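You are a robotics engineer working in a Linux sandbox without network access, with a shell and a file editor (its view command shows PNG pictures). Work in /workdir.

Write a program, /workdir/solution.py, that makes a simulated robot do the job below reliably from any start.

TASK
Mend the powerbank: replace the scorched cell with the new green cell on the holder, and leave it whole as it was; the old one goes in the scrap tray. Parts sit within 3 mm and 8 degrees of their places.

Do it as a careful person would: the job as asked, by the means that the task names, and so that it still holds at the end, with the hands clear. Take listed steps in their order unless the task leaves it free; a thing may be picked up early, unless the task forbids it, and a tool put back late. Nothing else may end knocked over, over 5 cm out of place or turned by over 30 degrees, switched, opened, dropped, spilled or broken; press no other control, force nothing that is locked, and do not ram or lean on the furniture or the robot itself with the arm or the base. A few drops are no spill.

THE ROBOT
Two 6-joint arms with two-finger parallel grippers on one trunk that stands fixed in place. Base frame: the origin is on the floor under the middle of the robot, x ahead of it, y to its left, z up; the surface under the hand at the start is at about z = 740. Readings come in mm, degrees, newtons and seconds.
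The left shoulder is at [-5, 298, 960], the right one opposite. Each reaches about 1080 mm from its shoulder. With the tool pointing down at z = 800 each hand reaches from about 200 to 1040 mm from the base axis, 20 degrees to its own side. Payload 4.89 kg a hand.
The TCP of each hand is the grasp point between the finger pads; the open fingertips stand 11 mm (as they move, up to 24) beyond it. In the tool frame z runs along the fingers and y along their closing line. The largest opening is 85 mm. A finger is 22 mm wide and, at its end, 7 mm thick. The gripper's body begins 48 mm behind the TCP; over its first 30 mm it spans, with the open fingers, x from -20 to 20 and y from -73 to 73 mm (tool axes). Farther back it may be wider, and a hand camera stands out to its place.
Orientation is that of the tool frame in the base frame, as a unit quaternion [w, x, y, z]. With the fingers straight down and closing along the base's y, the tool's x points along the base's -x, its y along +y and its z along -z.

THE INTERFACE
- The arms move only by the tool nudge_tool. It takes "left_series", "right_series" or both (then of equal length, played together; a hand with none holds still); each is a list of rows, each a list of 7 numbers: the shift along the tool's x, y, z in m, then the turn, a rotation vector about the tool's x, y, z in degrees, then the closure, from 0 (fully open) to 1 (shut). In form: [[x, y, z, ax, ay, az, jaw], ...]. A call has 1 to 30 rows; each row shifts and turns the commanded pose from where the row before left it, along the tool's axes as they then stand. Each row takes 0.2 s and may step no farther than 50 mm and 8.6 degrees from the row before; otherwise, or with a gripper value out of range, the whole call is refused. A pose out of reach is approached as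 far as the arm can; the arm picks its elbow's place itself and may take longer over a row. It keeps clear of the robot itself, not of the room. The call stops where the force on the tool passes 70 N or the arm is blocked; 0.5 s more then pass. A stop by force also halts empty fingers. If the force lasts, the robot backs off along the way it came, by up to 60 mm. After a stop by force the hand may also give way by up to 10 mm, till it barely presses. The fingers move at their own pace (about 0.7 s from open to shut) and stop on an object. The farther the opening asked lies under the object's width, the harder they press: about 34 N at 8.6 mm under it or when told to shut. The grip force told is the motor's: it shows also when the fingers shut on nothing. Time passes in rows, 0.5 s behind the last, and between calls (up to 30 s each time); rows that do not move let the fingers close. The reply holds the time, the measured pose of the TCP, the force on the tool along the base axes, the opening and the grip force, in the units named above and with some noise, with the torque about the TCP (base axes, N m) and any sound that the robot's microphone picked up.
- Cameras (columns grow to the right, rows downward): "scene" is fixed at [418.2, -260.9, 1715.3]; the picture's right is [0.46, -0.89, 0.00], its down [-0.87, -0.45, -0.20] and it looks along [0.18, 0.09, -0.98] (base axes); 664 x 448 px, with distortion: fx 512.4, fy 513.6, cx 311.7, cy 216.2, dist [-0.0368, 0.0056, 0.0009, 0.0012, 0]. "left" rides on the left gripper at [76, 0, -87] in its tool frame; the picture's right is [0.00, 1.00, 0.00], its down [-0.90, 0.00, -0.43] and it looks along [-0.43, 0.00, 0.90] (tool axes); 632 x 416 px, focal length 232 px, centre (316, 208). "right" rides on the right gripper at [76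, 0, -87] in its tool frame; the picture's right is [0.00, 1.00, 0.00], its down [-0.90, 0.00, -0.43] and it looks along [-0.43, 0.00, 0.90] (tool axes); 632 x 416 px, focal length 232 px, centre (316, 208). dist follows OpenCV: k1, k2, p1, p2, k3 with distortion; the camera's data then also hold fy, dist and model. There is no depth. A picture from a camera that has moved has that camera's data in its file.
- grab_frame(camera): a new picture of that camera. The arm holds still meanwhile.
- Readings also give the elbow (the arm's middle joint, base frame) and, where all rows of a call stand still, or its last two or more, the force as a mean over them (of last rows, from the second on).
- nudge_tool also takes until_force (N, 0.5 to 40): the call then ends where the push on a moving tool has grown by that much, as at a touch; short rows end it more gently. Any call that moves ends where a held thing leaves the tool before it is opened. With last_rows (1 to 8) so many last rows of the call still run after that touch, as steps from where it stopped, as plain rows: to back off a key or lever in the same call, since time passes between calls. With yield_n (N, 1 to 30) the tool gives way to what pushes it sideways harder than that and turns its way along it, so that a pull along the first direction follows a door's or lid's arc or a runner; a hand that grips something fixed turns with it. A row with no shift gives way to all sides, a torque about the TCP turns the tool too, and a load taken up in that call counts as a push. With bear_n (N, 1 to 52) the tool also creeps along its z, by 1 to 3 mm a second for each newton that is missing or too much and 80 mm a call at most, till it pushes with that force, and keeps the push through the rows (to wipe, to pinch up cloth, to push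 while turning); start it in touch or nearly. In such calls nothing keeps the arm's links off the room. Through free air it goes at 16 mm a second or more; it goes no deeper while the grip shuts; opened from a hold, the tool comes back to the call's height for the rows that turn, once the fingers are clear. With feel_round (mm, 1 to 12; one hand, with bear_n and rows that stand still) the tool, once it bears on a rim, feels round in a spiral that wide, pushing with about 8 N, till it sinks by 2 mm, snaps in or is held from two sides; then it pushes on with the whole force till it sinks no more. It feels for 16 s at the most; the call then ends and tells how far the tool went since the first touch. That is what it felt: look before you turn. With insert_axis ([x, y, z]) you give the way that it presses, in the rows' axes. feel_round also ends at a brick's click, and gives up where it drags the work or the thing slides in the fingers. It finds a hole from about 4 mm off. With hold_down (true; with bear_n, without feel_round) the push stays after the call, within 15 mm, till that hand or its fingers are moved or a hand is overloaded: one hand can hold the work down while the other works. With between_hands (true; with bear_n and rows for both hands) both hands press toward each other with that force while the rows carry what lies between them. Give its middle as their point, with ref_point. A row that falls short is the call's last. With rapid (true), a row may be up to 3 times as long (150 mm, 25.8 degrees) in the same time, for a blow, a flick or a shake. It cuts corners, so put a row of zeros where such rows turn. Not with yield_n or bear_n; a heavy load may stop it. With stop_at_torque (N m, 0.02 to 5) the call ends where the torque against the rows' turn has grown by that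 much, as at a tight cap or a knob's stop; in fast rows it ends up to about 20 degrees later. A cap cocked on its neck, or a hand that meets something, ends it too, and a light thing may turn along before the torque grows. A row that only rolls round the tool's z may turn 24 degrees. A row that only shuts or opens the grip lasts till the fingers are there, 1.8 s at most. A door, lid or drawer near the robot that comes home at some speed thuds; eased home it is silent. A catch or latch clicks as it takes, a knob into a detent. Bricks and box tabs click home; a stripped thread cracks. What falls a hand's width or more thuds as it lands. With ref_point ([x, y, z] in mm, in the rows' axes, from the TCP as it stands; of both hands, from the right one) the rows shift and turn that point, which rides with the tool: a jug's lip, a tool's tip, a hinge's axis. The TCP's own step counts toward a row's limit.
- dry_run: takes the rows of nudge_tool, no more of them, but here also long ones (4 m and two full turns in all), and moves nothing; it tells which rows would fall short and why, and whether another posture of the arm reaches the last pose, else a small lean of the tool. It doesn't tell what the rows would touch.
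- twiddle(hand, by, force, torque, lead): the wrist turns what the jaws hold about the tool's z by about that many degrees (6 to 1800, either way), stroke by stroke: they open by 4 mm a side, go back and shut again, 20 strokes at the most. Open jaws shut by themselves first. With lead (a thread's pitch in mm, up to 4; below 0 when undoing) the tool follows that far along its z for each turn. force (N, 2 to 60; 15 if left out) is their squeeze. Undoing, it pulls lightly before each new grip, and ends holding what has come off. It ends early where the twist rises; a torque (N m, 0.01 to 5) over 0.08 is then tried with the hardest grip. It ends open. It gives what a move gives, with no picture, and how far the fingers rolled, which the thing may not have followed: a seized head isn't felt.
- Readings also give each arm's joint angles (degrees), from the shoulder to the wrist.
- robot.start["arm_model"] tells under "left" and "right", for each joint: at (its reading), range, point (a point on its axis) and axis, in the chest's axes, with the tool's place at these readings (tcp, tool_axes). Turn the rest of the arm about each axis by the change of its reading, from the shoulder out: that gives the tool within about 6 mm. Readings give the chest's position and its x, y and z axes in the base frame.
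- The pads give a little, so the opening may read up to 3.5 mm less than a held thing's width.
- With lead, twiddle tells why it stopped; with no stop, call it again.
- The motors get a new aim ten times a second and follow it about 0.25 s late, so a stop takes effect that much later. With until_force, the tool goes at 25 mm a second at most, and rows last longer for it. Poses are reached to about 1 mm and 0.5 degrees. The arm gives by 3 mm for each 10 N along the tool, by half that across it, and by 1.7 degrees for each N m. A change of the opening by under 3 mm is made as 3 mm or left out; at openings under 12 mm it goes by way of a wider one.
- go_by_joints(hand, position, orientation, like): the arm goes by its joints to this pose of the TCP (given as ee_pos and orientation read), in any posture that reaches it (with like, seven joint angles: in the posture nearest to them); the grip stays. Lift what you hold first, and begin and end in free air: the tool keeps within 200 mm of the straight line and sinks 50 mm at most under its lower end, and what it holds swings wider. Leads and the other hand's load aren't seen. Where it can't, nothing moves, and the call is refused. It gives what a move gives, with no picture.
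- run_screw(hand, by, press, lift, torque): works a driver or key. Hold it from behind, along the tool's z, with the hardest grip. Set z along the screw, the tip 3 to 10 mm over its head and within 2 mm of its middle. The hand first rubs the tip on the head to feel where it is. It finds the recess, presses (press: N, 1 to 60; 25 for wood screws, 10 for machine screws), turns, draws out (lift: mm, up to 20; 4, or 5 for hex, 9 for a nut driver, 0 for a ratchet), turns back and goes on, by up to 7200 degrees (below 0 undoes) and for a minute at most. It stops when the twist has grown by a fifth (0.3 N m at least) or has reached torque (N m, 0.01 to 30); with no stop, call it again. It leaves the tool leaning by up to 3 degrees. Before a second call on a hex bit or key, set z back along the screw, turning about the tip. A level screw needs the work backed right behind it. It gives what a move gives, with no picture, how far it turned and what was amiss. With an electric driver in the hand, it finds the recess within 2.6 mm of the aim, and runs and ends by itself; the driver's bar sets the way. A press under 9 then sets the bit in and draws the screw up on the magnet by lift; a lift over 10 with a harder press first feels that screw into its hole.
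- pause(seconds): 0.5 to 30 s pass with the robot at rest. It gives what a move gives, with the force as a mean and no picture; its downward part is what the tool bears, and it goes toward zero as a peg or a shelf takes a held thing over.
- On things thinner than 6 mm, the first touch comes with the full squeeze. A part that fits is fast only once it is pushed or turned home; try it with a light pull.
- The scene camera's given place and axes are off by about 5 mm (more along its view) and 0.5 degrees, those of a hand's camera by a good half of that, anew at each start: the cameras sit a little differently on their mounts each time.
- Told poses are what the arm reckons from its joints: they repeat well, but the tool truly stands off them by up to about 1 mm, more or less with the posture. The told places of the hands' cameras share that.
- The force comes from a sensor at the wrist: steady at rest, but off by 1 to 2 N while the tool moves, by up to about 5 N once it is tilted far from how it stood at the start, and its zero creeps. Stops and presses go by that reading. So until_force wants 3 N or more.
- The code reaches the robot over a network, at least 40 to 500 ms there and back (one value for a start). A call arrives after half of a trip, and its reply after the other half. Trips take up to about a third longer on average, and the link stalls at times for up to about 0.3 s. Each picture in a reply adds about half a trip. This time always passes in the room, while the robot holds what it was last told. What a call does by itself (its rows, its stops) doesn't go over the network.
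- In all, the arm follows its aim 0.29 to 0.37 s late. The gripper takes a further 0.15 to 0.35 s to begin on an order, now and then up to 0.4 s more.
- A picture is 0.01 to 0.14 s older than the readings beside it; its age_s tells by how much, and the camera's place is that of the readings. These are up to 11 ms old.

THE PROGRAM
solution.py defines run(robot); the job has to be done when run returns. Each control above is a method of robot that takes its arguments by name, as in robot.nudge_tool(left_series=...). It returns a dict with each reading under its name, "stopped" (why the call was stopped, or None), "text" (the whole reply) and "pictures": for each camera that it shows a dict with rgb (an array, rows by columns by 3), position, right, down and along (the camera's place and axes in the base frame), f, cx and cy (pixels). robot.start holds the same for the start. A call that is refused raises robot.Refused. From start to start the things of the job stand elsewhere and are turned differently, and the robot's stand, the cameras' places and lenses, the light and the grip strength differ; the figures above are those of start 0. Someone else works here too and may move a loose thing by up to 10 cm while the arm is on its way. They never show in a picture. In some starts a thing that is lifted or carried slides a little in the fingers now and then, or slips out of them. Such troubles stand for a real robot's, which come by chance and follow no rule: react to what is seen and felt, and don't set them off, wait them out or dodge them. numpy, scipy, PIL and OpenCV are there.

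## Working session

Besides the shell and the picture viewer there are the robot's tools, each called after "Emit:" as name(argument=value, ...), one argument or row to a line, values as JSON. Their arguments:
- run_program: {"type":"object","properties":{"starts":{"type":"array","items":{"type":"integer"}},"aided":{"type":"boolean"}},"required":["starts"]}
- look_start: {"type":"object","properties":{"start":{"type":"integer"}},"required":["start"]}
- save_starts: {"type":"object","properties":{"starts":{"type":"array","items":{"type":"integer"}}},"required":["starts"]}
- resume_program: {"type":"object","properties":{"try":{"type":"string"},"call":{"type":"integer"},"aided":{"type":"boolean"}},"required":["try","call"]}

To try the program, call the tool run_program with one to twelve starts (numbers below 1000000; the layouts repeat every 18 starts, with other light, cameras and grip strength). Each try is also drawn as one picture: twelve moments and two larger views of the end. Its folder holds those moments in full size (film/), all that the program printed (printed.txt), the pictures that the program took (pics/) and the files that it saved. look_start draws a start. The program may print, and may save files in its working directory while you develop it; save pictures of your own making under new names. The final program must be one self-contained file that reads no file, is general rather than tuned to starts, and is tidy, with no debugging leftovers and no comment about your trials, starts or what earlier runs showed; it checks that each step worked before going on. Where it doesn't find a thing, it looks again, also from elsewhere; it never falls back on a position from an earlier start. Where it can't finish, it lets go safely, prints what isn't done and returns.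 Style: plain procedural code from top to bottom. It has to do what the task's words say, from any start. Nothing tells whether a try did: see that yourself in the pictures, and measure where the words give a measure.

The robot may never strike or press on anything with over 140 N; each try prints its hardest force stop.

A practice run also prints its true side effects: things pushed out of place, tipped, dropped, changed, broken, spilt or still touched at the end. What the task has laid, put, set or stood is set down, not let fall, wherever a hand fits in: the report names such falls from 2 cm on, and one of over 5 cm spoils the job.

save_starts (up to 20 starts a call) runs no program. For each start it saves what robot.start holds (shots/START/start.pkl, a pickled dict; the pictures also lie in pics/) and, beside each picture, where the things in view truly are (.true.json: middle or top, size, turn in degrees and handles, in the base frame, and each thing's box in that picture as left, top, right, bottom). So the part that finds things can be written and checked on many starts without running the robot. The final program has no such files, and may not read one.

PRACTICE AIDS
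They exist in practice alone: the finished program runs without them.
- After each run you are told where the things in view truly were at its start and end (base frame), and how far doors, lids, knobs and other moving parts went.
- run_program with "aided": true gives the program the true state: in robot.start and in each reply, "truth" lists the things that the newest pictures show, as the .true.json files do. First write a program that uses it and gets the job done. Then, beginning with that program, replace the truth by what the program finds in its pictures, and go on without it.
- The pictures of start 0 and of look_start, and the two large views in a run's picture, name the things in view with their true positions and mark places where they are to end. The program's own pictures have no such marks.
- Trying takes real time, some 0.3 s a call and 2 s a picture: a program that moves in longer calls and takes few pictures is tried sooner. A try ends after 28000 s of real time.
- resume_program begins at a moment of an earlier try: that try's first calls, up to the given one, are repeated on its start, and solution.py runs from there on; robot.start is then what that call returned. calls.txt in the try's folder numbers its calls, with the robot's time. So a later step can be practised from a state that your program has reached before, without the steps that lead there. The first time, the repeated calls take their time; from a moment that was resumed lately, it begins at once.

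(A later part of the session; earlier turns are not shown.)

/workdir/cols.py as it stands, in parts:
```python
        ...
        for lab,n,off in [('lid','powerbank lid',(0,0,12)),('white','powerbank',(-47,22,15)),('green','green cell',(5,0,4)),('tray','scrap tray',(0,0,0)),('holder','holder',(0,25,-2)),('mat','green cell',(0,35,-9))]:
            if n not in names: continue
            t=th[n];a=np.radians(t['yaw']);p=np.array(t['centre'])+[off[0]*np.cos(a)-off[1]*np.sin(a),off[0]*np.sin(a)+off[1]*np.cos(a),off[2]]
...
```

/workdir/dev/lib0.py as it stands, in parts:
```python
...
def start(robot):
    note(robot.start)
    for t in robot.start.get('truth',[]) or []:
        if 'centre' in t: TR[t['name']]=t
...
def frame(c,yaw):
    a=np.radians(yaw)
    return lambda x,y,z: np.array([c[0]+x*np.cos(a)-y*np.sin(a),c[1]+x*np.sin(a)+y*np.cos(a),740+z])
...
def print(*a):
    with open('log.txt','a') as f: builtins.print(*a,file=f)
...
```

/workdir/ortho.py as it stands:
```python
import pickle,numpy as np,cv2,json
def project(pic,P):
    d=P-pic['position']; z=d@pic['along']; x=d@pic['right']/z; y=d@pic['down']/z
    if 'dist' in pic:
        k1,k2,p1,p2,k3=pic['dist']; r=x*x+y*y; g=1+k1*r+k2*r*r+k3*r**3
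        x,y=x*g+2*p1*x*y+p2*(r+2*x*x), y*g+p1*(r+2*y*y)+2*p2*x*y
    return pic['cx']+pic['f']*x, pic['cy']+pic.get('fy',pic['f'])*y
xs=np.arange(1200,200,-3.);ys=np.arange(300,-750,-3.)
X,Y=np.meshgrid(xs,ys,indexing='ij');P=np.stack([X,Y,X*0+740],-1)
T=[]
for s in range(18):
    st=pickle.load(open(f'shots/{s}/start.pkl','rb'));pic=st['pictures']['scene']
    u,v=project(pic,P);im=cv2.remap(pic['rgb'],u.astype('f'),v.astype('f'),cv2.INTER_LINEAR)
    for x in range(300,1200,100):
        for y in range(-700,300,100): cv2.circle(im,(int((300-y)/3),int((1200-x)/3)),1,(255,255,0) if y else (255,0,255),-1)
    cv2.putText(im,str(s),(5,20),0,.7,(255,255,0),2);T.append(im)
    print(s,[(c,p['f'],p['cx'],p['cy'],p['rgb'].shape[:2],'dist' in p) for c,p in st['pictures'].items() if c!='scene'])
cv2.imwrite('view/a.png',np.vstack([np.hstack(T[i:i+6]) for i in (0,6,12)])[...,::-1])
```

View /workdir/view/a.png

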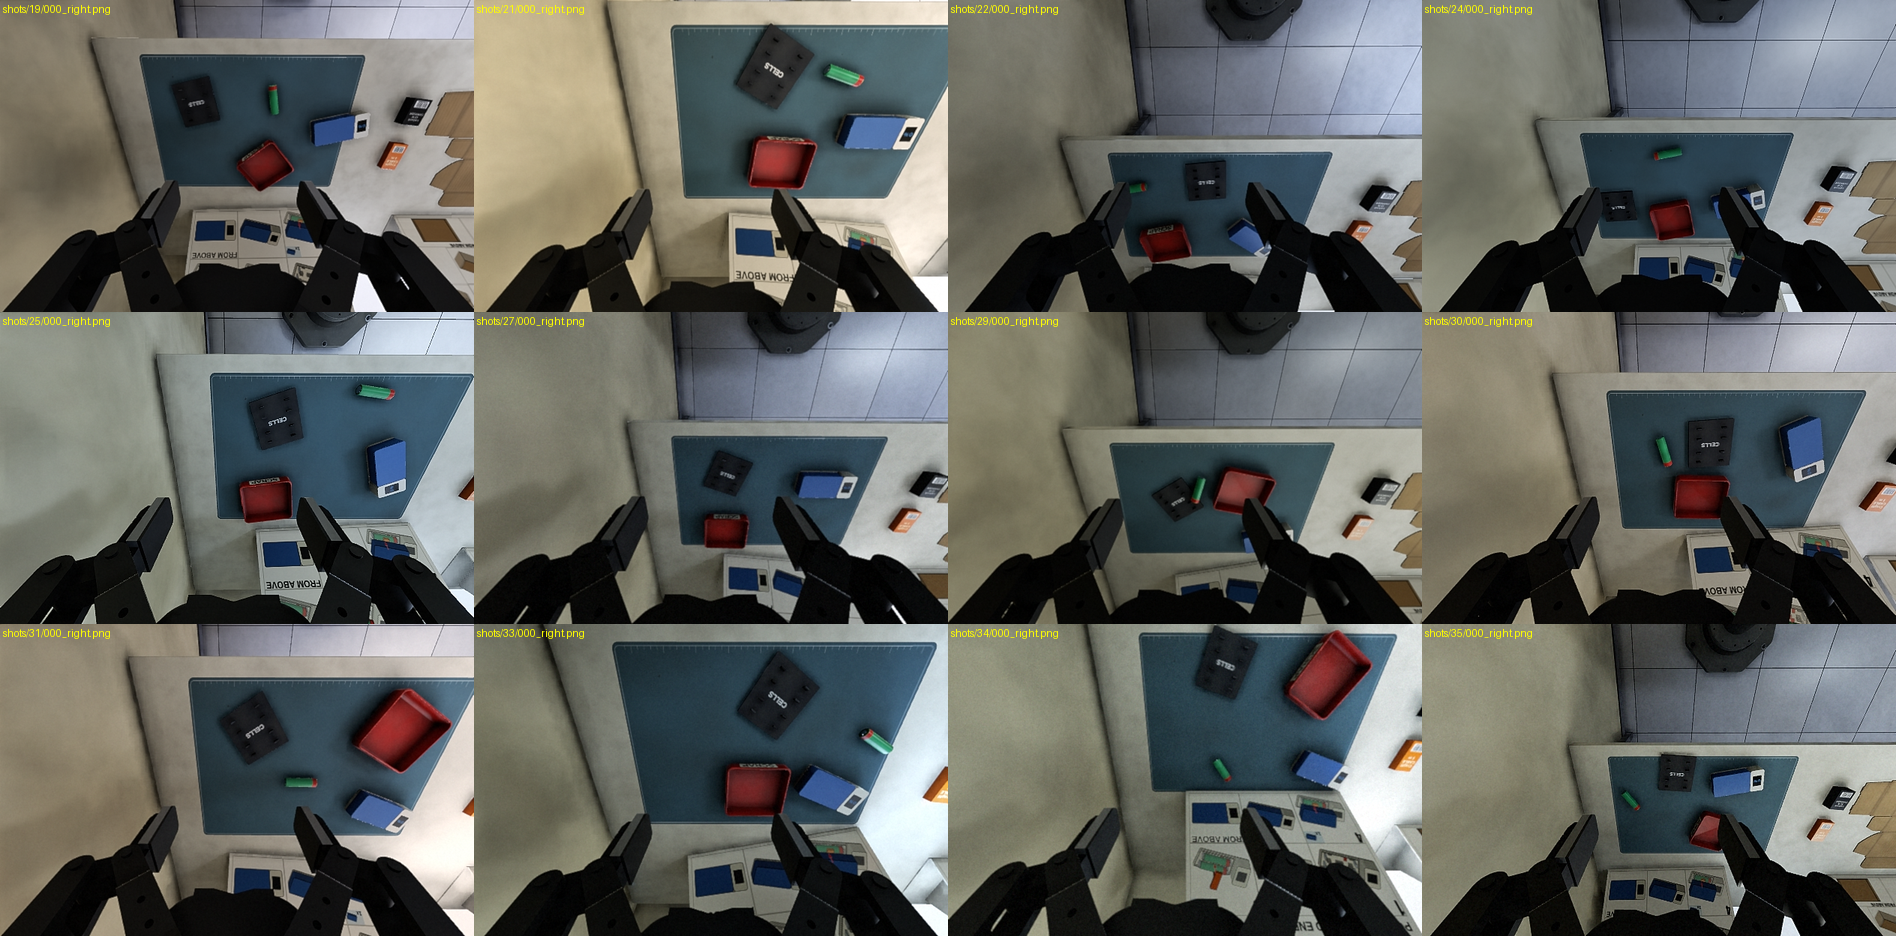

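```bash
cd /workdir && sed -i 's/if n not in names: continue/if n not in names or n not in th: continue/' cols.py && cat >> cols.py <<'E'
    H=cv2.cvtColor((v/255).astype('f')[None],cv2.COLOR_RGB2HSV)[0]
    print('     H',np.percentile((H[:,0]+30)%360-30,q).round(),'S',np.percentile(H[:,1],q))
T=[]
for f in ['shots/19/pics/000_right.png','shots/21/pics/000_right.png','shots/33/pics/000_right.png','shots/34/pics/000_right.png','runs/003_start0/pics/058_right.png','runs/006_start0/pics/192_right.png']:
    rgb=cv2.imread(f)[...,::-1]
    H=cv2.cvtColor(cv2.GaussianBlur(rgb.astype('f'),(0,0),.8)/255,cv2.COLOR_RGB2HSV)
    a=cv2.applyColorMap(np.clip((H[...,0]-170)*255/70,0,255).astype('u1'),cv2.COLORMAP_JET)
    b=cv2.applyColorMap((H[...,1]*255).astype('u1'),cv2.COLORMAP_JET)
    T.append(np.vstack([a[:300,100:],b[:300,100:]]))
cv2.imwrite('view/a.png',np.vstack([np.hstack(T[:3]),np.hstack(T[3:])]))
E
python3 cols.py
```

```text
18 [500.0, -126.0, 755.0] -74.0 [661.0, -405.0, 749.0] 96.0 | 19 [697.0, -29.0, 755.0] -77.0 [630.0, -196.0, 749.0] 11.0 | 20 [734.0, -213.0, 755.0] -75.0 [652.0, -273.0, 749.0] 91.0 | 21 [608.0, -210.0, 755.0] -91.0 [509.0, -304.0, 749.0] -107.0 | 
lid 84 G [ 53.  58.  77.  98. 111.] r [-0.71 -0.69 -0.58 -0.41 -0.31] b [0.36 0.46 0.54 0.63 0.66]
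     H [216. 216. 218. 219. 220.] S [0.51 0.62 0.71 0.77 0.8 ]
white 83 G [ 67. 138. 187. 215. 229.] r [-0.26 -0.07 -0.03  0.01  0.03] b [-0.05 -0.04  0.    0.05  0.16]
     H [ 33.  42. 189. 215. 279.] S [0.01 0.02 0.05 0.1  0.39]
green 93 G [ 46.  66.  95. 137. 162.] r [-1.4  -1.31 -1.11 -0.72 -0.43] b [-0.53 -0.49 -0.38 -0.21 -0.01]
     H [144. 147. 151. 158. 179.] S [0.46 0.57 0.72 0.81 0.83]
tray 73 G [ 7. 10. 21. 44. 63.] r [0.76 0.97 1.4  1.65 1.71] b [-0.31 -0.28 -0.12 -0.    0.04]
     H [-1.  0.  3.  4.  4.] S [0.58 0.67 0.85 0.92 0.94]
holder 94 G [13. 15. 25. 34. 47.] r [-0.2  -0.15 -0.09 -0.03 -0.  ] b [-0.    0.03  0.09  0.16  0.2 ]
     H [154. 199. 213. 223. 232.] S [0.01 0.1  0.23 0.33 0.39]
mat 94 G [20. 40. 60. 85. 97.] r [-0.57 -0.44 -0.37 -0.29 -0.08] b [-0.07  0.07  0.14  0.2   0.21]
     H [171. 193. 201. 204. 207.] S [0.14 0.37 0.44 0.52 0.55]
```

View /workdir/view/a.png

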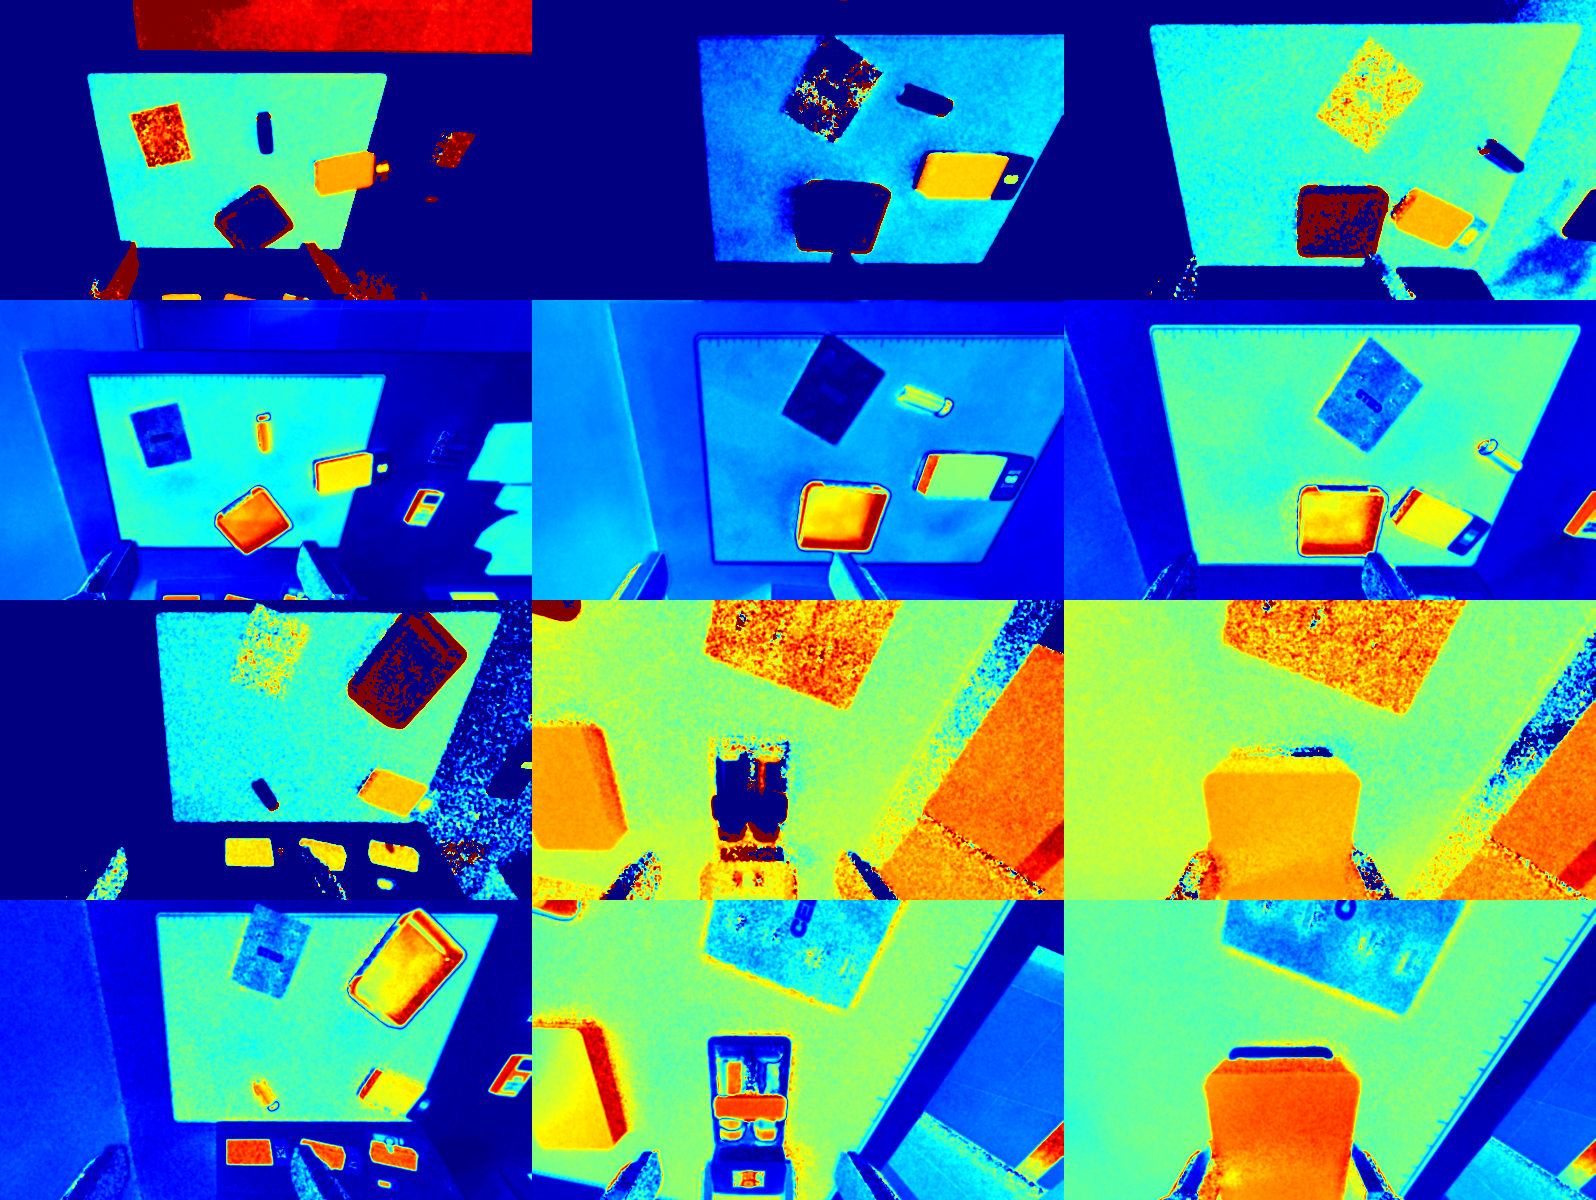

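```bash
cd /workdir && mkdir -p src && cat > src/10_geometry.py <<'E'
"""Mend the powerbank.

The left hand holds the bank by its display block. The right hand takes off the lid and
the cell clamp, lays the scorched cell in the scrap tray, puts the new cell in with its
red end to the display, and presses the clamp and the lid home again.

Lengths are in mm and angles in degrees. A pose is a 4 x 4 matrix. The bank's own x runs
from the display to the far end of the lid; a cell's x runs away from its red end.
"""
import cv2
import numpy as np
from scipy import ndimage
from scipy.spatial.transform import Rotation

TABLE = 740.0


# ---------------------------------------------------------------- poses

def pose(x=0.0, y=0.0, z=0.0, yaw=0.0, pitch=0.0, roll=0.0):
    result = np.eye(4)
    result[:3, :3] = Rotation.from_euler("ZYX", [yaw, pitch, roll], degrees=True).as_matrix()
    result[:3, 3] = x, y, z
    return result


def inverse(frame):
    return np.linalg.inv(frame)


def apply(frame, points):
    return np.asarray(points, float) @ frame[:3, :3].T + frame[:3, 3]


def wrap(angle):
    return (angle + 180.0) % 360.0 - 180.0


def yaw_of(frame):
    return np.degrees(np.arctan2(frame[1, 0], frame[0, 0]))


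def lean_of(frame):
    """The angle between a frame's z and the vertical."""
    return np.degrees(np.arccos(np.clip(frame[2, 2], -1, 1)))


def distance(a, b):
    return np.linalg.norm(a[:3, 3] - b[:3, 3])


def turn_between(a, b):
    return Rotation.from_matrix(a[:3, :3].T @ b[:3, :3]).as_rotvec(degrees=True)


def at_height(frame, height):
    return pose(z=TABLE + height - frame[2, 3]) @ frame


def height_of(frame):
    return frame[2, 3] - TABLE


DOWN = pose(roll=180)


# ---------------------------------------------------------------- shapes

def rounded(x0, x1, half_width, radius):
    """The outline of a rectangle with rounded corners, anticlockwise."""
    y = half_width - radius
    corners = [(x1 - radius, y), (x0 + radius, y), (x0 + radius, -y), (x1 - radius, -y)]
    arc = np.radians([0, 30, 60, 90] if radius else [0])
    return [(cx + radius * np.cos(a + i * np.pi / 2), cy + radius * np.sin(a + i * np.pi / 2))
            for i, (cx, cy) in enumerate(corners) for a in arc]


def prism(outline, low, high, side, top, bottom=None, frame=np.eye(4)):
    """The faces of an upright prism, each as its corners and its colour."""
    under = apply(frame, [(x, y, low) for x, y in outline])
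    over = apply(frame, [(x, y, high) for x, y in outline])
    walls = [(np.array([under[i - 1], under[i], over[i], over[i - 1]]), side)
             for i in range(len(outline))]
    return walls + [(over, top), (under[::-1], bottom)]


def shape(faces):
    """Faces, drawn in their order, with points along the edges between them."""
    normals = np.array([np.cross(c[1] - c[0], c[2] - c[1]) for c, _ in faces])
    owner = {(tuple(c[i - 1]), tuple(c[i])): k for k, (c, _) in enumerate(faces) for i in range(len(c))}
    points, tangents, inner, outer = [], [], [], []
    for (a, b), k in owner.items():
        edge = np.subtract(b, a)
        count = int(np.ceil(np.linalg.norm(edge) / 2.5)) if faces[k][1] else 0
        for i in range(count):
            points.append(a + edge * (i + 0.5) / count)
            tangents.append(edge / np.linalg.norm(edge))
            inner.append(k)
            outer.append(owner[b, a])
    return {"corners": np.vstack([c for c, _ in faces]),
            "starts": np.cumsum([0] + [len(c) for c, _ in faces]),
            "colours": np.array([colour or 0 for _, colour in faces]), "normals": normals,
            "points": np.array(points), "tangents": np.array(tangents),
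            "inner": np.array(inner), "outer": np.array(outer)}


def cell_shape(colour):
    angles = np.radians(np.arange(0, 360, 15))
    circle = np.column_stack([np.cos(angles), np.sin(angles)])
    return shape(prism(9.0 * circle, -21.5, 32.5, colour, None, frame=pose(pitch=90))
                 + prism(9.1 * circle, -31.5, -21.5, RED, None, frame=pose(pitch=90)))


MAT, BLUE, GREEN, RED, ORANGE, BROWN, WHITE, BLACK = range(1, 9)

BLOCK_FACES = (prism(rounded(-64, -30, 30, 5), 0, 30, None, WHITE)
               + prism(rounded(-57, -37, 15, 1.5), 30, 30.2, None, BLACK))
SHAPES = {
    "bank": shape(prism(rounded(-30, 64, 30, 5), 6, 30, BLUE, BLUE) + BLOCK_FACES),
    "open bank": shape(prism(rounded(-30, 64, 30, 5), 0, 6, None, WHITE) + BLOCK_FACES),
    "lid": shape(prism(rounded(-47, 47, 30, 5), -12, 12, BLUE, BLUE, BLUE)),
    "clamp": shape(prism(rounded(-6, 6, 2.25, 0), -12, 7, ORANGE, ORANGE, ORANGE)
                   + prism(rounded(-8, 8, 26, 0), 6, 12, ORANGE, ORANGE, ORANGE)),
    "new cell": cell_shape(GREEN),
    "old cell": cell_shape(BROWN),
    "tray": shape(prism(rounded(-60, 60, 55, 10), 0, 28, RED, RED)),
}
E
cat > src/20_vision.py <<'E'


# ---------------------------------------------------------------- pictures

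MAT_TINT = np.array([0.64, 1.0, 1.18])


def hue_saturation_value(rgb):
    return cv2.split(cv2.cvtColor(rgb.astype(np.float32), cv2.COLOR_RGB2HSV))


def closed(mask, size):
    disc = cv2.getStructuringElement(cv2.MORPH_ELLIPSE, (size, size))
    return cv2.morphologyEx(mask.astype(np.uint8), cv2.MORPH_CLOSE, disc) > 0


def opened(mask, size):
    return ~closed(~mask, size)


def colour_masks(rgb):
    """Where each colour shows, once the camera's cast is taken out by the tint of the mat."""
    smooth = cv2.GaussianBlur(rgb, (0, 0), 0.7) + 1.0
    hue, saturation, value = hue_saturation_value(smooth)
    matlike = (hue > 175) & (hue < 211) & (saturation > 0.25) & (saturation < 0.68) & (value > 30)
    level = 90.0
    if matlike.sum() > 2000:
        tint = np.median(smooth[matlike] / smooth[matlike][:, 1:2], axis=0)
        hue, saturation, value = hue_saturation_value(smooth * MAT_TINT / tint)
        level = np.median(value[matlike])
    hue = (hue + 40) % 360 - 40

    def band(low, high, least_saturation, least_value):
        return (hue > low) & (hue <= high) & (saturation > least_saturation) & (value > least_value)

    digits = band(195, 225, 0.5, 0)
    dark = value < 0.6 * level
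    return {MAT: band(182, 209, 0.34, 12),
            BLUE: band(210, 240, 0.48, 12),
            GREEN: closed(band(115, 175, 0.3, 14), 5),
            RED: closed(band(-25, 11, 0.42, 16), 3),
            ORANGE: closed(band(12, 42, 0.45, 25), 3),
            BROWN: closed(opened(band(12, 55, 0.22, 8), 2), 7),
            WHITE: (saturation < 0.25) & (value > 0.7 * level),
            BLACK: dark | (closed(dark, 15) & digits)}


def make_view(picture):
    """A picture with its camera as a pose (x right, y down, z along) and its colour masks."""
    axes = np.column_stack([picture["right"], picture["down"], picture["along"]])
    camera = pose(*picture["position"])
    camera[:3, :3] = Rotation.from_matrix(axes).as_matrix()
    rgb = np.asarray(picture["rgb"], np.float32)
    return {"rgb": rgb, "masks": colour_masks(rgb), "told": camera, "camera": camera,
            "focal": np.array([picture["f"], picture.get("fy", picture["f"])]),
            "centre": np.array([picture["cx"], picture["cy"]]) - 0.5,
            "radial": picture.get("dist", (0.0, 0.0))[:2]}


def pixels(view, points):
    """Where points given in the camera's frame show in its picture."""
    flat = points[..., :2] / np.maximum(points[..., 2:], 1.0)
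    square = np.minimum((flat ** 2).sum(-1, keepdims=True), 2.0)
    k1, k2 = view["radial"]
    return flat * (1 + k1 * square + k2 * square ** 2) * view["focal"] + view["centre"]


def project(view, points):
    return pixels(view, apply(inverse(view["camera"]), points))


def point_under(view, pixel, height):
    """The point at a height over the table that shows at a pixel."""
    camera = view["camera"]
    ray = camera[:3, :3] @ np.append((pixel - view["centre"]) / view["focal"], 1.0)
    return camera[:3, 3] + ray * (TABLE + height - camera[2, 3]) / min(ray[2], -1e-3)


def sample(image, places):
    places = np.clip(places, -1e4, 1e4).astype(np.float32)
    return cv2.remap(image.astype(np.float32), places[..., 0], places[..., 1], cv2.INTER_LINEAR)


def facing(model, relative):
    eye = inverse(relative)[:3, 3]
    return ((eye - model["corners"][model["starts"][:-1]]) * model["normals"]).sum(1) > 0


def draw(view, model, relative):
    """The colours that a shape would show at a pose relative to the camera."""
    canvas = np.zeros(view["rgb"].shape[:2], np.uint8)
    corners = np.clip(pixels(view, apply(relative, model["corners"])), -2e3, 2e3)
    corners = np.round(corners * 16).astype(np.int32)
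    for k in np.flatnonzero(facing(model, relative)):
        cv2.fillConvexPoly(canvas, corners[model["starts"][k]:model["starts"][k + 1]],
                           int(model["colours"][k]), shift=4)
    return canvas


def outline(view, model, relative):
    """The points where a shape's colours end, with their pixels, outward normals and colours."""
    shown = model["colours"] * facing(model, relative)
    colours = shown[model["inner"]]
    keep = (colours > 0) & (colours != shown[model["outer"]])
    points, colours = model["points"][keep], colours[keep]
    places = pixels(view, apply(relative, points))
    along = pixels(view, apply(relative, points + 0.1 * model["tangents"][keep])) - places
    normals = along[:, ::-1] * [-1, 1] / (np.linalg.norm(along, axis=1, keepdims=True) + 1e-9)
    canvas = draw(view, model, relative)
    limit = np.array(canvas.shape[::-1]) - 1
    inside, outside = (np.clip(np.round(places + step * normals), 0, limit).astype(int) for step in (-2, 2))
    keep = ((canvas[inside[:, 1], inside[:, 0]] == colours) & (canvas[outside[:, 1], outside[:, 0]] != colours)
            & (places > 4).all(1) & (places < limit - 4).all(1))
    return points[keep], places[keep], normals[keep], colours[keep]


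def match_edges(view, model, relative, reach):
    """For each outline point, the nearest end of its colour across the outline, if there is one."""
    points, places, normals, colours = outline(view, model, relative)
    if not len(points):
        return points, places, normals
    steps = np.arange(-reach - 3, reach + 3.1, 0.5)
    lines = places[:, None] + steps[:, None] * normals[:, None]
    profile = np.zeros(lines.shape[:2])
    for colour in np.unique(colours):
        profile[colours == colour] = sample(view["masks"][colour], lines[colours == colour])
    fall = ndimage.correlate1d(profile, np.r_[np.ones(5), 0, -np.ones(5)] / 5, axis=1)[:, 6:-6]
    best = np.argmax(fall - 0.2 * np.abs(steps[6:-6]) / max(reach, 6), axis=1)
    found = fall[np.arange(len(best)), best] > 0.6
    offset = steps[6:-6][best]
    across = offset[:, None] + np.arange(-2.5, 2.6, 0.5)
    shades = sample(view["rgb"], places[:, None] + across[..., None] * normals[:, None])
    beyond = shades[:, -2:].mean(1, keepdims=True)
    contrast = shades[:, :2].mean(1, keepdims=True) - beyond
    strength = (contrast ** 2).sum(2)
    share = np.clip(((shades - beyond) * contrast).sum(2) / (strength + 1e-6), 0, 1)
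    offset = offset + np.where(strength[:, 0] > 200, 0.5 * share.sum(1) - 2.75, 0)
    return points[found], (places + offset[:, None] * normals)[found], normals[found]


def adjust(views, model, relatives, spread, reaches):
    """The unknowns that lay a shape's outline on the pictures' edges.

    relatives(unknowns) gives the shape's pose relative to each view's camera; spread tells
    how far from zero each unknown is likely to be.
    """
    spread = np.asarray(spread, float)
    scaled = np.zeros(len(spread))

    def misses(values, matches):
        return np.concatenate([((pixels(view, apply(relative, points)) - edges) * normals).sum(1)
                               for view, relative, (points, edges, normals)
                               in zip(views, relatives(values * spread), matches)])

    for reach in reaches:
        matches = [match_edges(view, model, relative, reach)
                   for view, relative in zip(views, relatives(scaled * spread))]
        miss = misses(scaled, matches)
        slope = np.column_stack([(misses(scaled + 1e-3 * unit, matches) - miss) / 1e-3
                                 for unit in np.eye(len(spread))])
        step = np.zeros(len(spread))
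        for _ in range(6):
            weighted = slope.T * 0.5 / (1 + ((miss + slope @ step) / (0.25 * reach)) ** 2)
            step = -np.linalg.solve(weighted @ slope + np.eye(len(spread)), weighted @ miss + scaled)
        scaled += step
    return scaled * spread


def refine(views, name, guess, spread, reaches=(10, 6, 4, 3, 2)):
    """A thing's pose near a guess; spread is for x, y, z, yaw, pitch and roll in its own axes."""
    seen = [inverse(view["camera"]) @ guess for view in views]
    change = adjust(views, SHAPES[name], lambda v: [s @ pose(*v) for s in seen], spread, reaches)
    return guess @ pose(*change)
E
cat > dev/off.py <<'E'
import json,glob,os,sys,time
for f in sorted(glob.glob('/workdir/src/*.py')): exec(compile(open(f).read(),f,'exec'))
np.set_printoptions(precision=2,suppress=True,linewidth=200)
def load(f):
    p=json.load(open(f.replace('.png','.json'))); p['rgb']=cv2.imread(f)[...,::-1]
    v=make_view(p); v['name']=f; return v
def six(T): return np.r_[T[:3,3],Rotation.from_matrix(T[:3,:3]).as_euler('ZYX',degrees=True)]
PAL={MAT:(0,90,90),BLACK:(40,0,40),WHITE:(255,255,255),BLUE:(0,0,255),GREEN:(0,255,0),BROWN:(140,100,40),ORANGE:(255,160,0),RED:(255,0,0)}
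def labels(v):
    o=np.full(v['rgb'].shape,128,np.uint8)
    for k,c in PAL.items(): o[v['masks'][k]]=c
    return o
def overlay(v,items,size=600,lab=False,half=None):
    O=[outline(v,SHAPES[n],inverse(v['camera'])@T) for n,T in items]
    allp=np.vstack([o[1] for o in O]+[project(v,items[0][1][:3,3])[None]]); c=(allp.min(0)+allp.max(0))/2; h=half or (allp.max(0)-allp.min(0)).max()/2+15
    s=size/2/h; M=np.array([[s,0,size/2-s*c[0]],[0,s,size/2-s*c[1]]])
    im=labels(v) if lab else (255*(v['rgb']/255)**0.75).astype(np.uint8)
    im=cv2.warpAffine(im,M,(size,size),flags=cv2.INTER_NEAREST if lab else cv2.INTER_CUBIC)
    for p in allp[:-1]: cv2.circle(im,tuple(int(x) for x in np.round((M@np.r_[p,1])*8)),10,(255,255,0),-1,cv2.LINE_AA,3)
    return im
def sheet(ims,cols,f='view/a.png'):
    ims=list(ims)
    while len(ims)%cols: ims.append(ims[0]*0)
    cv2.imwrite(f,np.vstack([np.hstack(ims[i:i+cols]) for i in range(0,len(ims),cols)])[...,::-1])
E
cat > t1.py <<'E'
exec(open('dev/off.py').read())
R='runs/002_start0/pics/'
B=pose(499.3,-125.7,740,-74)
ims=[]
for f,n,T in [(R+'017_left.png','bank',B),(R+'006_right.png','bank',B),('runs/003_start0/pics/060_right.png','open bank',B),('runs/005_start0/pics/126_left.png','open bank',B),
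  ('runs/004_start0/pics/076_left.png','clamp',B@pose(17,0,59)),('runs/004_start0/pics/077_right.png','clamp',B@pose(17,0,59)),('runs/006_start0/pics/147_left.png','new cell',B@pose(17,-14,36)),('runs/006_start0/pics/148_right.png','new cell',B@pose(17,-14,36))]:
    v=load(f); t=time.time(); F=refine([v],n,T,[3,3,3,.4,.4,.4]); print(n,six(inverse(T)@F),time.time()-t)
    ims.append(overlay(v,[(n,F)],480))
sheet(ims,4)
sheet([labels(load(f))[:330,100:530] for f in ['runs/003_start0/pics/055_left.png','runs/003_start0/pics/060_right.png','runs/004_start0/pics/090_left.png','runs/005_start0/pics/119_right.png','shots/21/pics/000_right.png','shots/33/pics/000_right.png','shots/34/pics/000_right.png','runs/006_start0/pics/192_right.png']],4,'view/b.png')
E
python3 t1.py
```

```text
bank [ 1.87  1.62  1.97  0.06 -0.41 -0.13] 0.012194395065307617
bank [ 2.85 -0.25  6.77 -0.19 -0.46  0.03] 0.012797355651855469
open bank [ 3.32 -0.66  6.33  0.05 -0.16 -0.02] 0.012485027313232422
open bank [ 2.73  2.04  1.95  0.06 -0.39  0.03] 0.011196613311767578
clamp [ 4.5   0.95 -0.08  0.01 -0.07 -0.06] 0.008058547973632812
clamp [ 0.48 -1.42  2.97 -0.01  0.   -0.02] 0.00914144515991211
new cell [ 0.71  0.23  1.16 -0.15 -0.04  0.  ] 0.011318445205688477
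new cell [ 3.32 -1.06  6.71 -0.01  0.16 -0.  ] 0.009574413299560547
```

View /workdir/view/a.png

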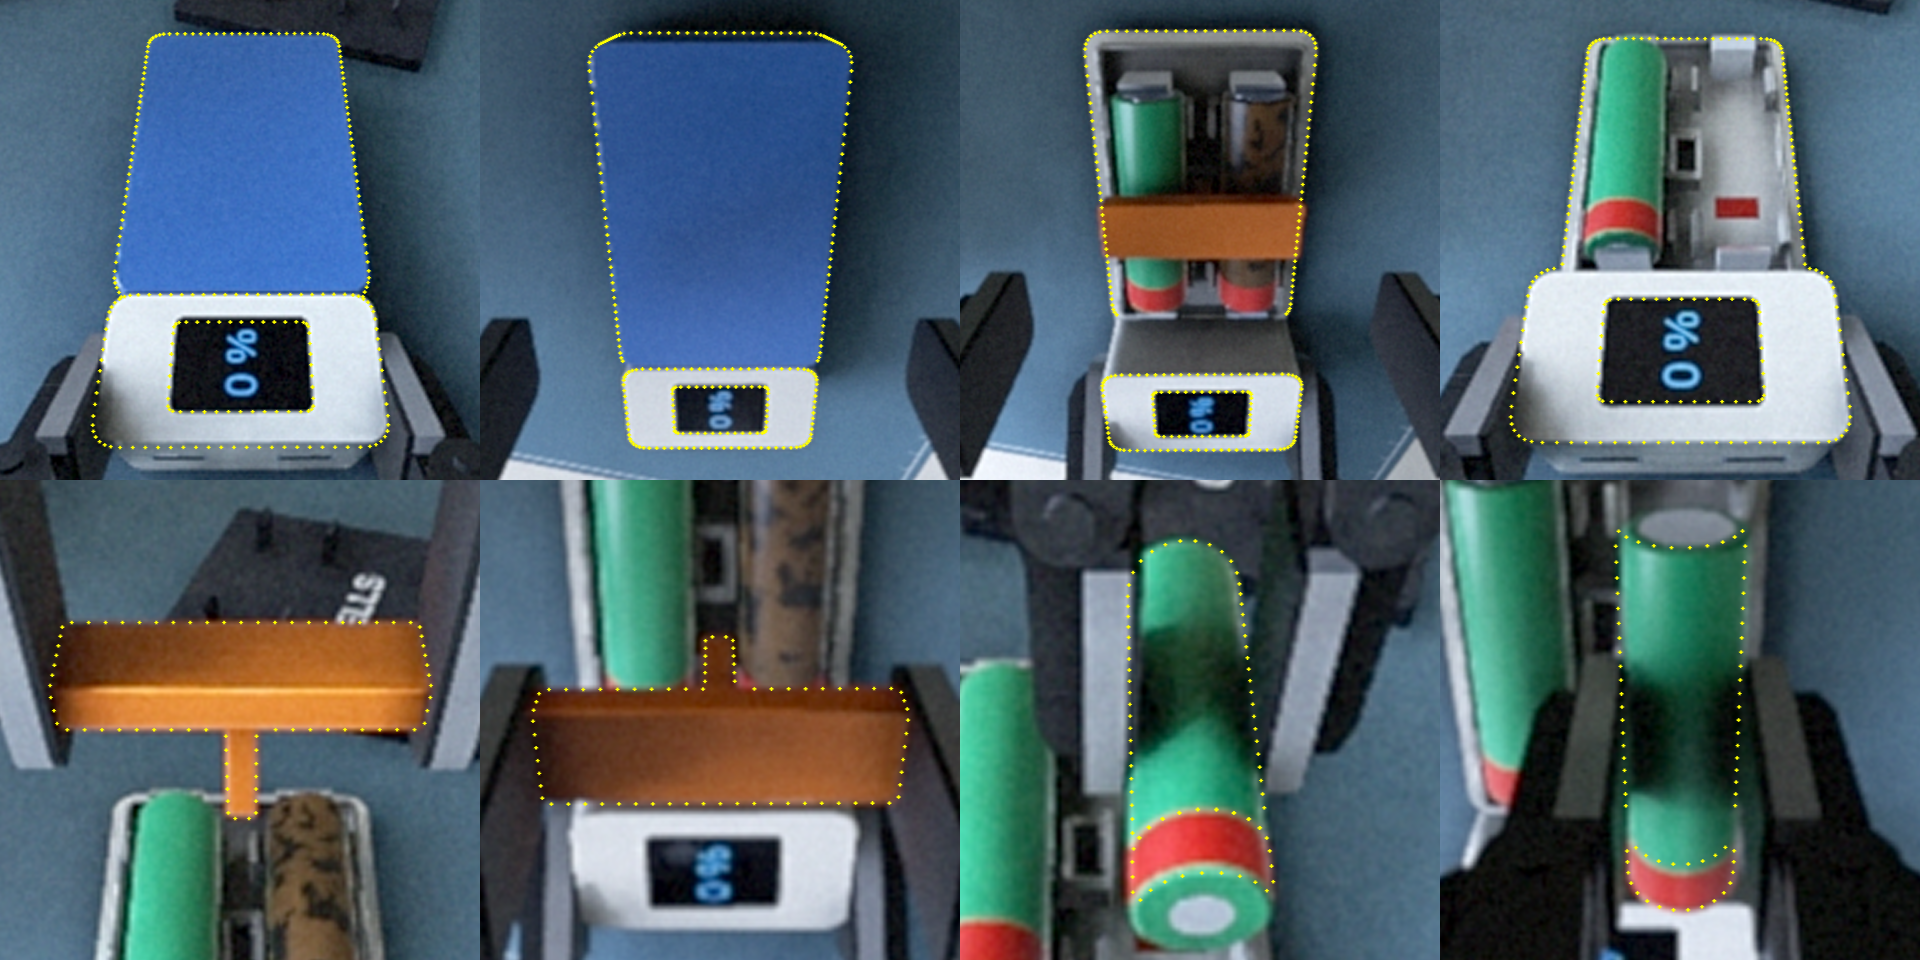

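View /workdir/view/b.png

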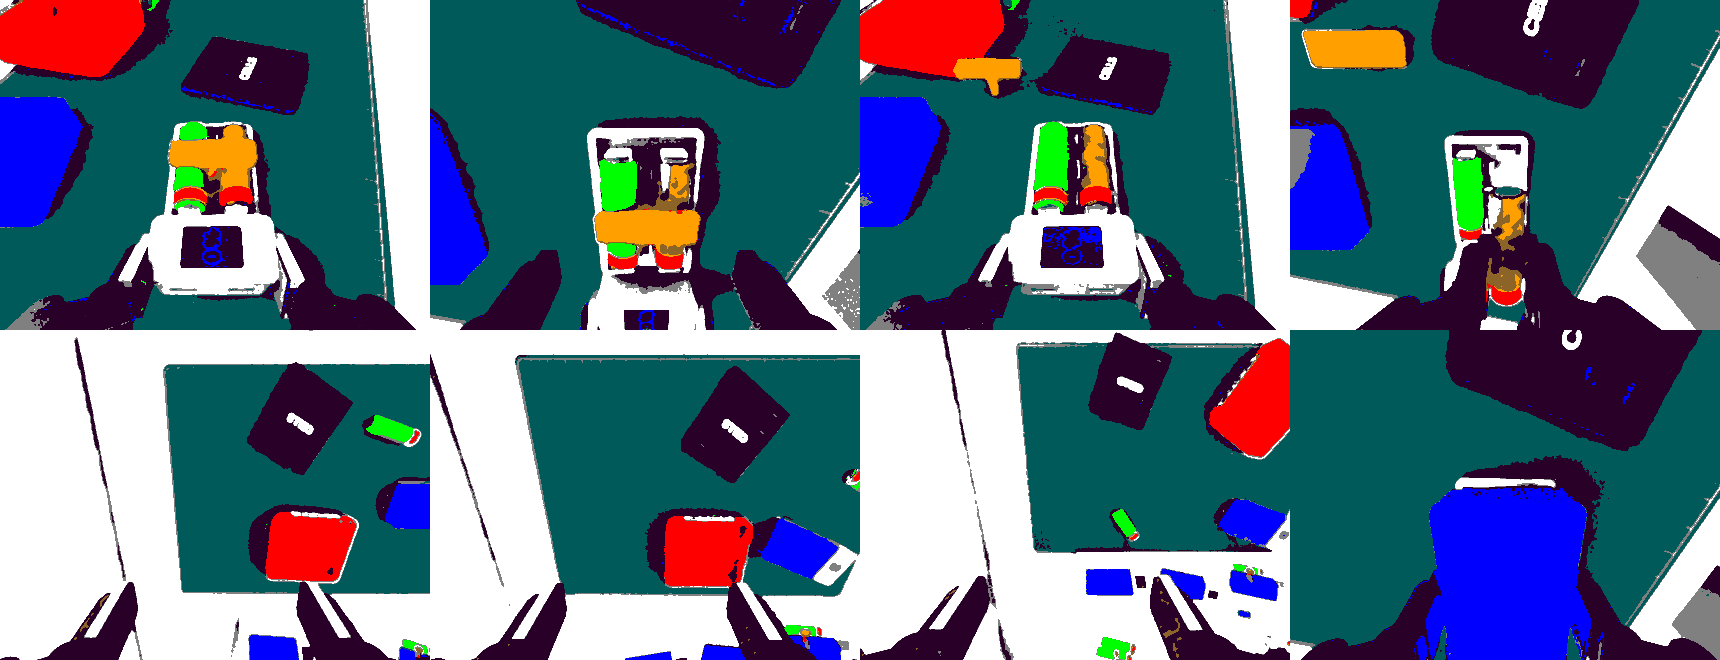

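```bash
cd /workdir && cat > t2.py <<'E'
exec(open('dev/off.py').read())
import pickle
SP=np.array([(0,50,-50,26),(0,-50,-50,26),(0,0,-90,42),(-46,0,-112,26),(84,0,-102,24),(0,0,-160,45),(0,0,-242,66)])
ims=[]
for s,h in [(12,'left'),(5,'left'),(10,'right'),(17,'right'),(14,'left'),(3,'right')]:
    st=pickle.load(open(f'shots/{s}/start.pkl','rb')); v=make_view(st['pictures']['scene'])
    q=st[h+'_orientation']; T=pose(*st[h+'_ee_pos']); T[:3,:3]=Rotation.from_quat(q,scalar_first=True).as_matrix()
    im=cv2.resize((255*(v['rgb']/255)**.6).astype('u1'),None,fx=2,fy=2,interpolation=cv2.INTER_CUBIC)
    P=list(zip(apply(T,SP[:,:3]),SP[:,3]))+[(np.array(st['arm_model'][h]['point'][i])+[0,0,960],66) for i in (4,5)]
    for p,r in P:
        c=apply(inverse(v['camera']),p); u=project(v,p)*2
        cv2.circle(im,(int(u[0]),int(u[1])),int(2*r*v['focal'][0]/c[2]),(255,255,0),1)
    u=project(v,apply(T,[0,0,-130]))*2
    ims.append(cv2.getRectSubPix(im,(600,560),(float(u[0]),float(u[1]))))
sheet(ims,3)
E
python3 t2.py
```

```text
(no output)
```

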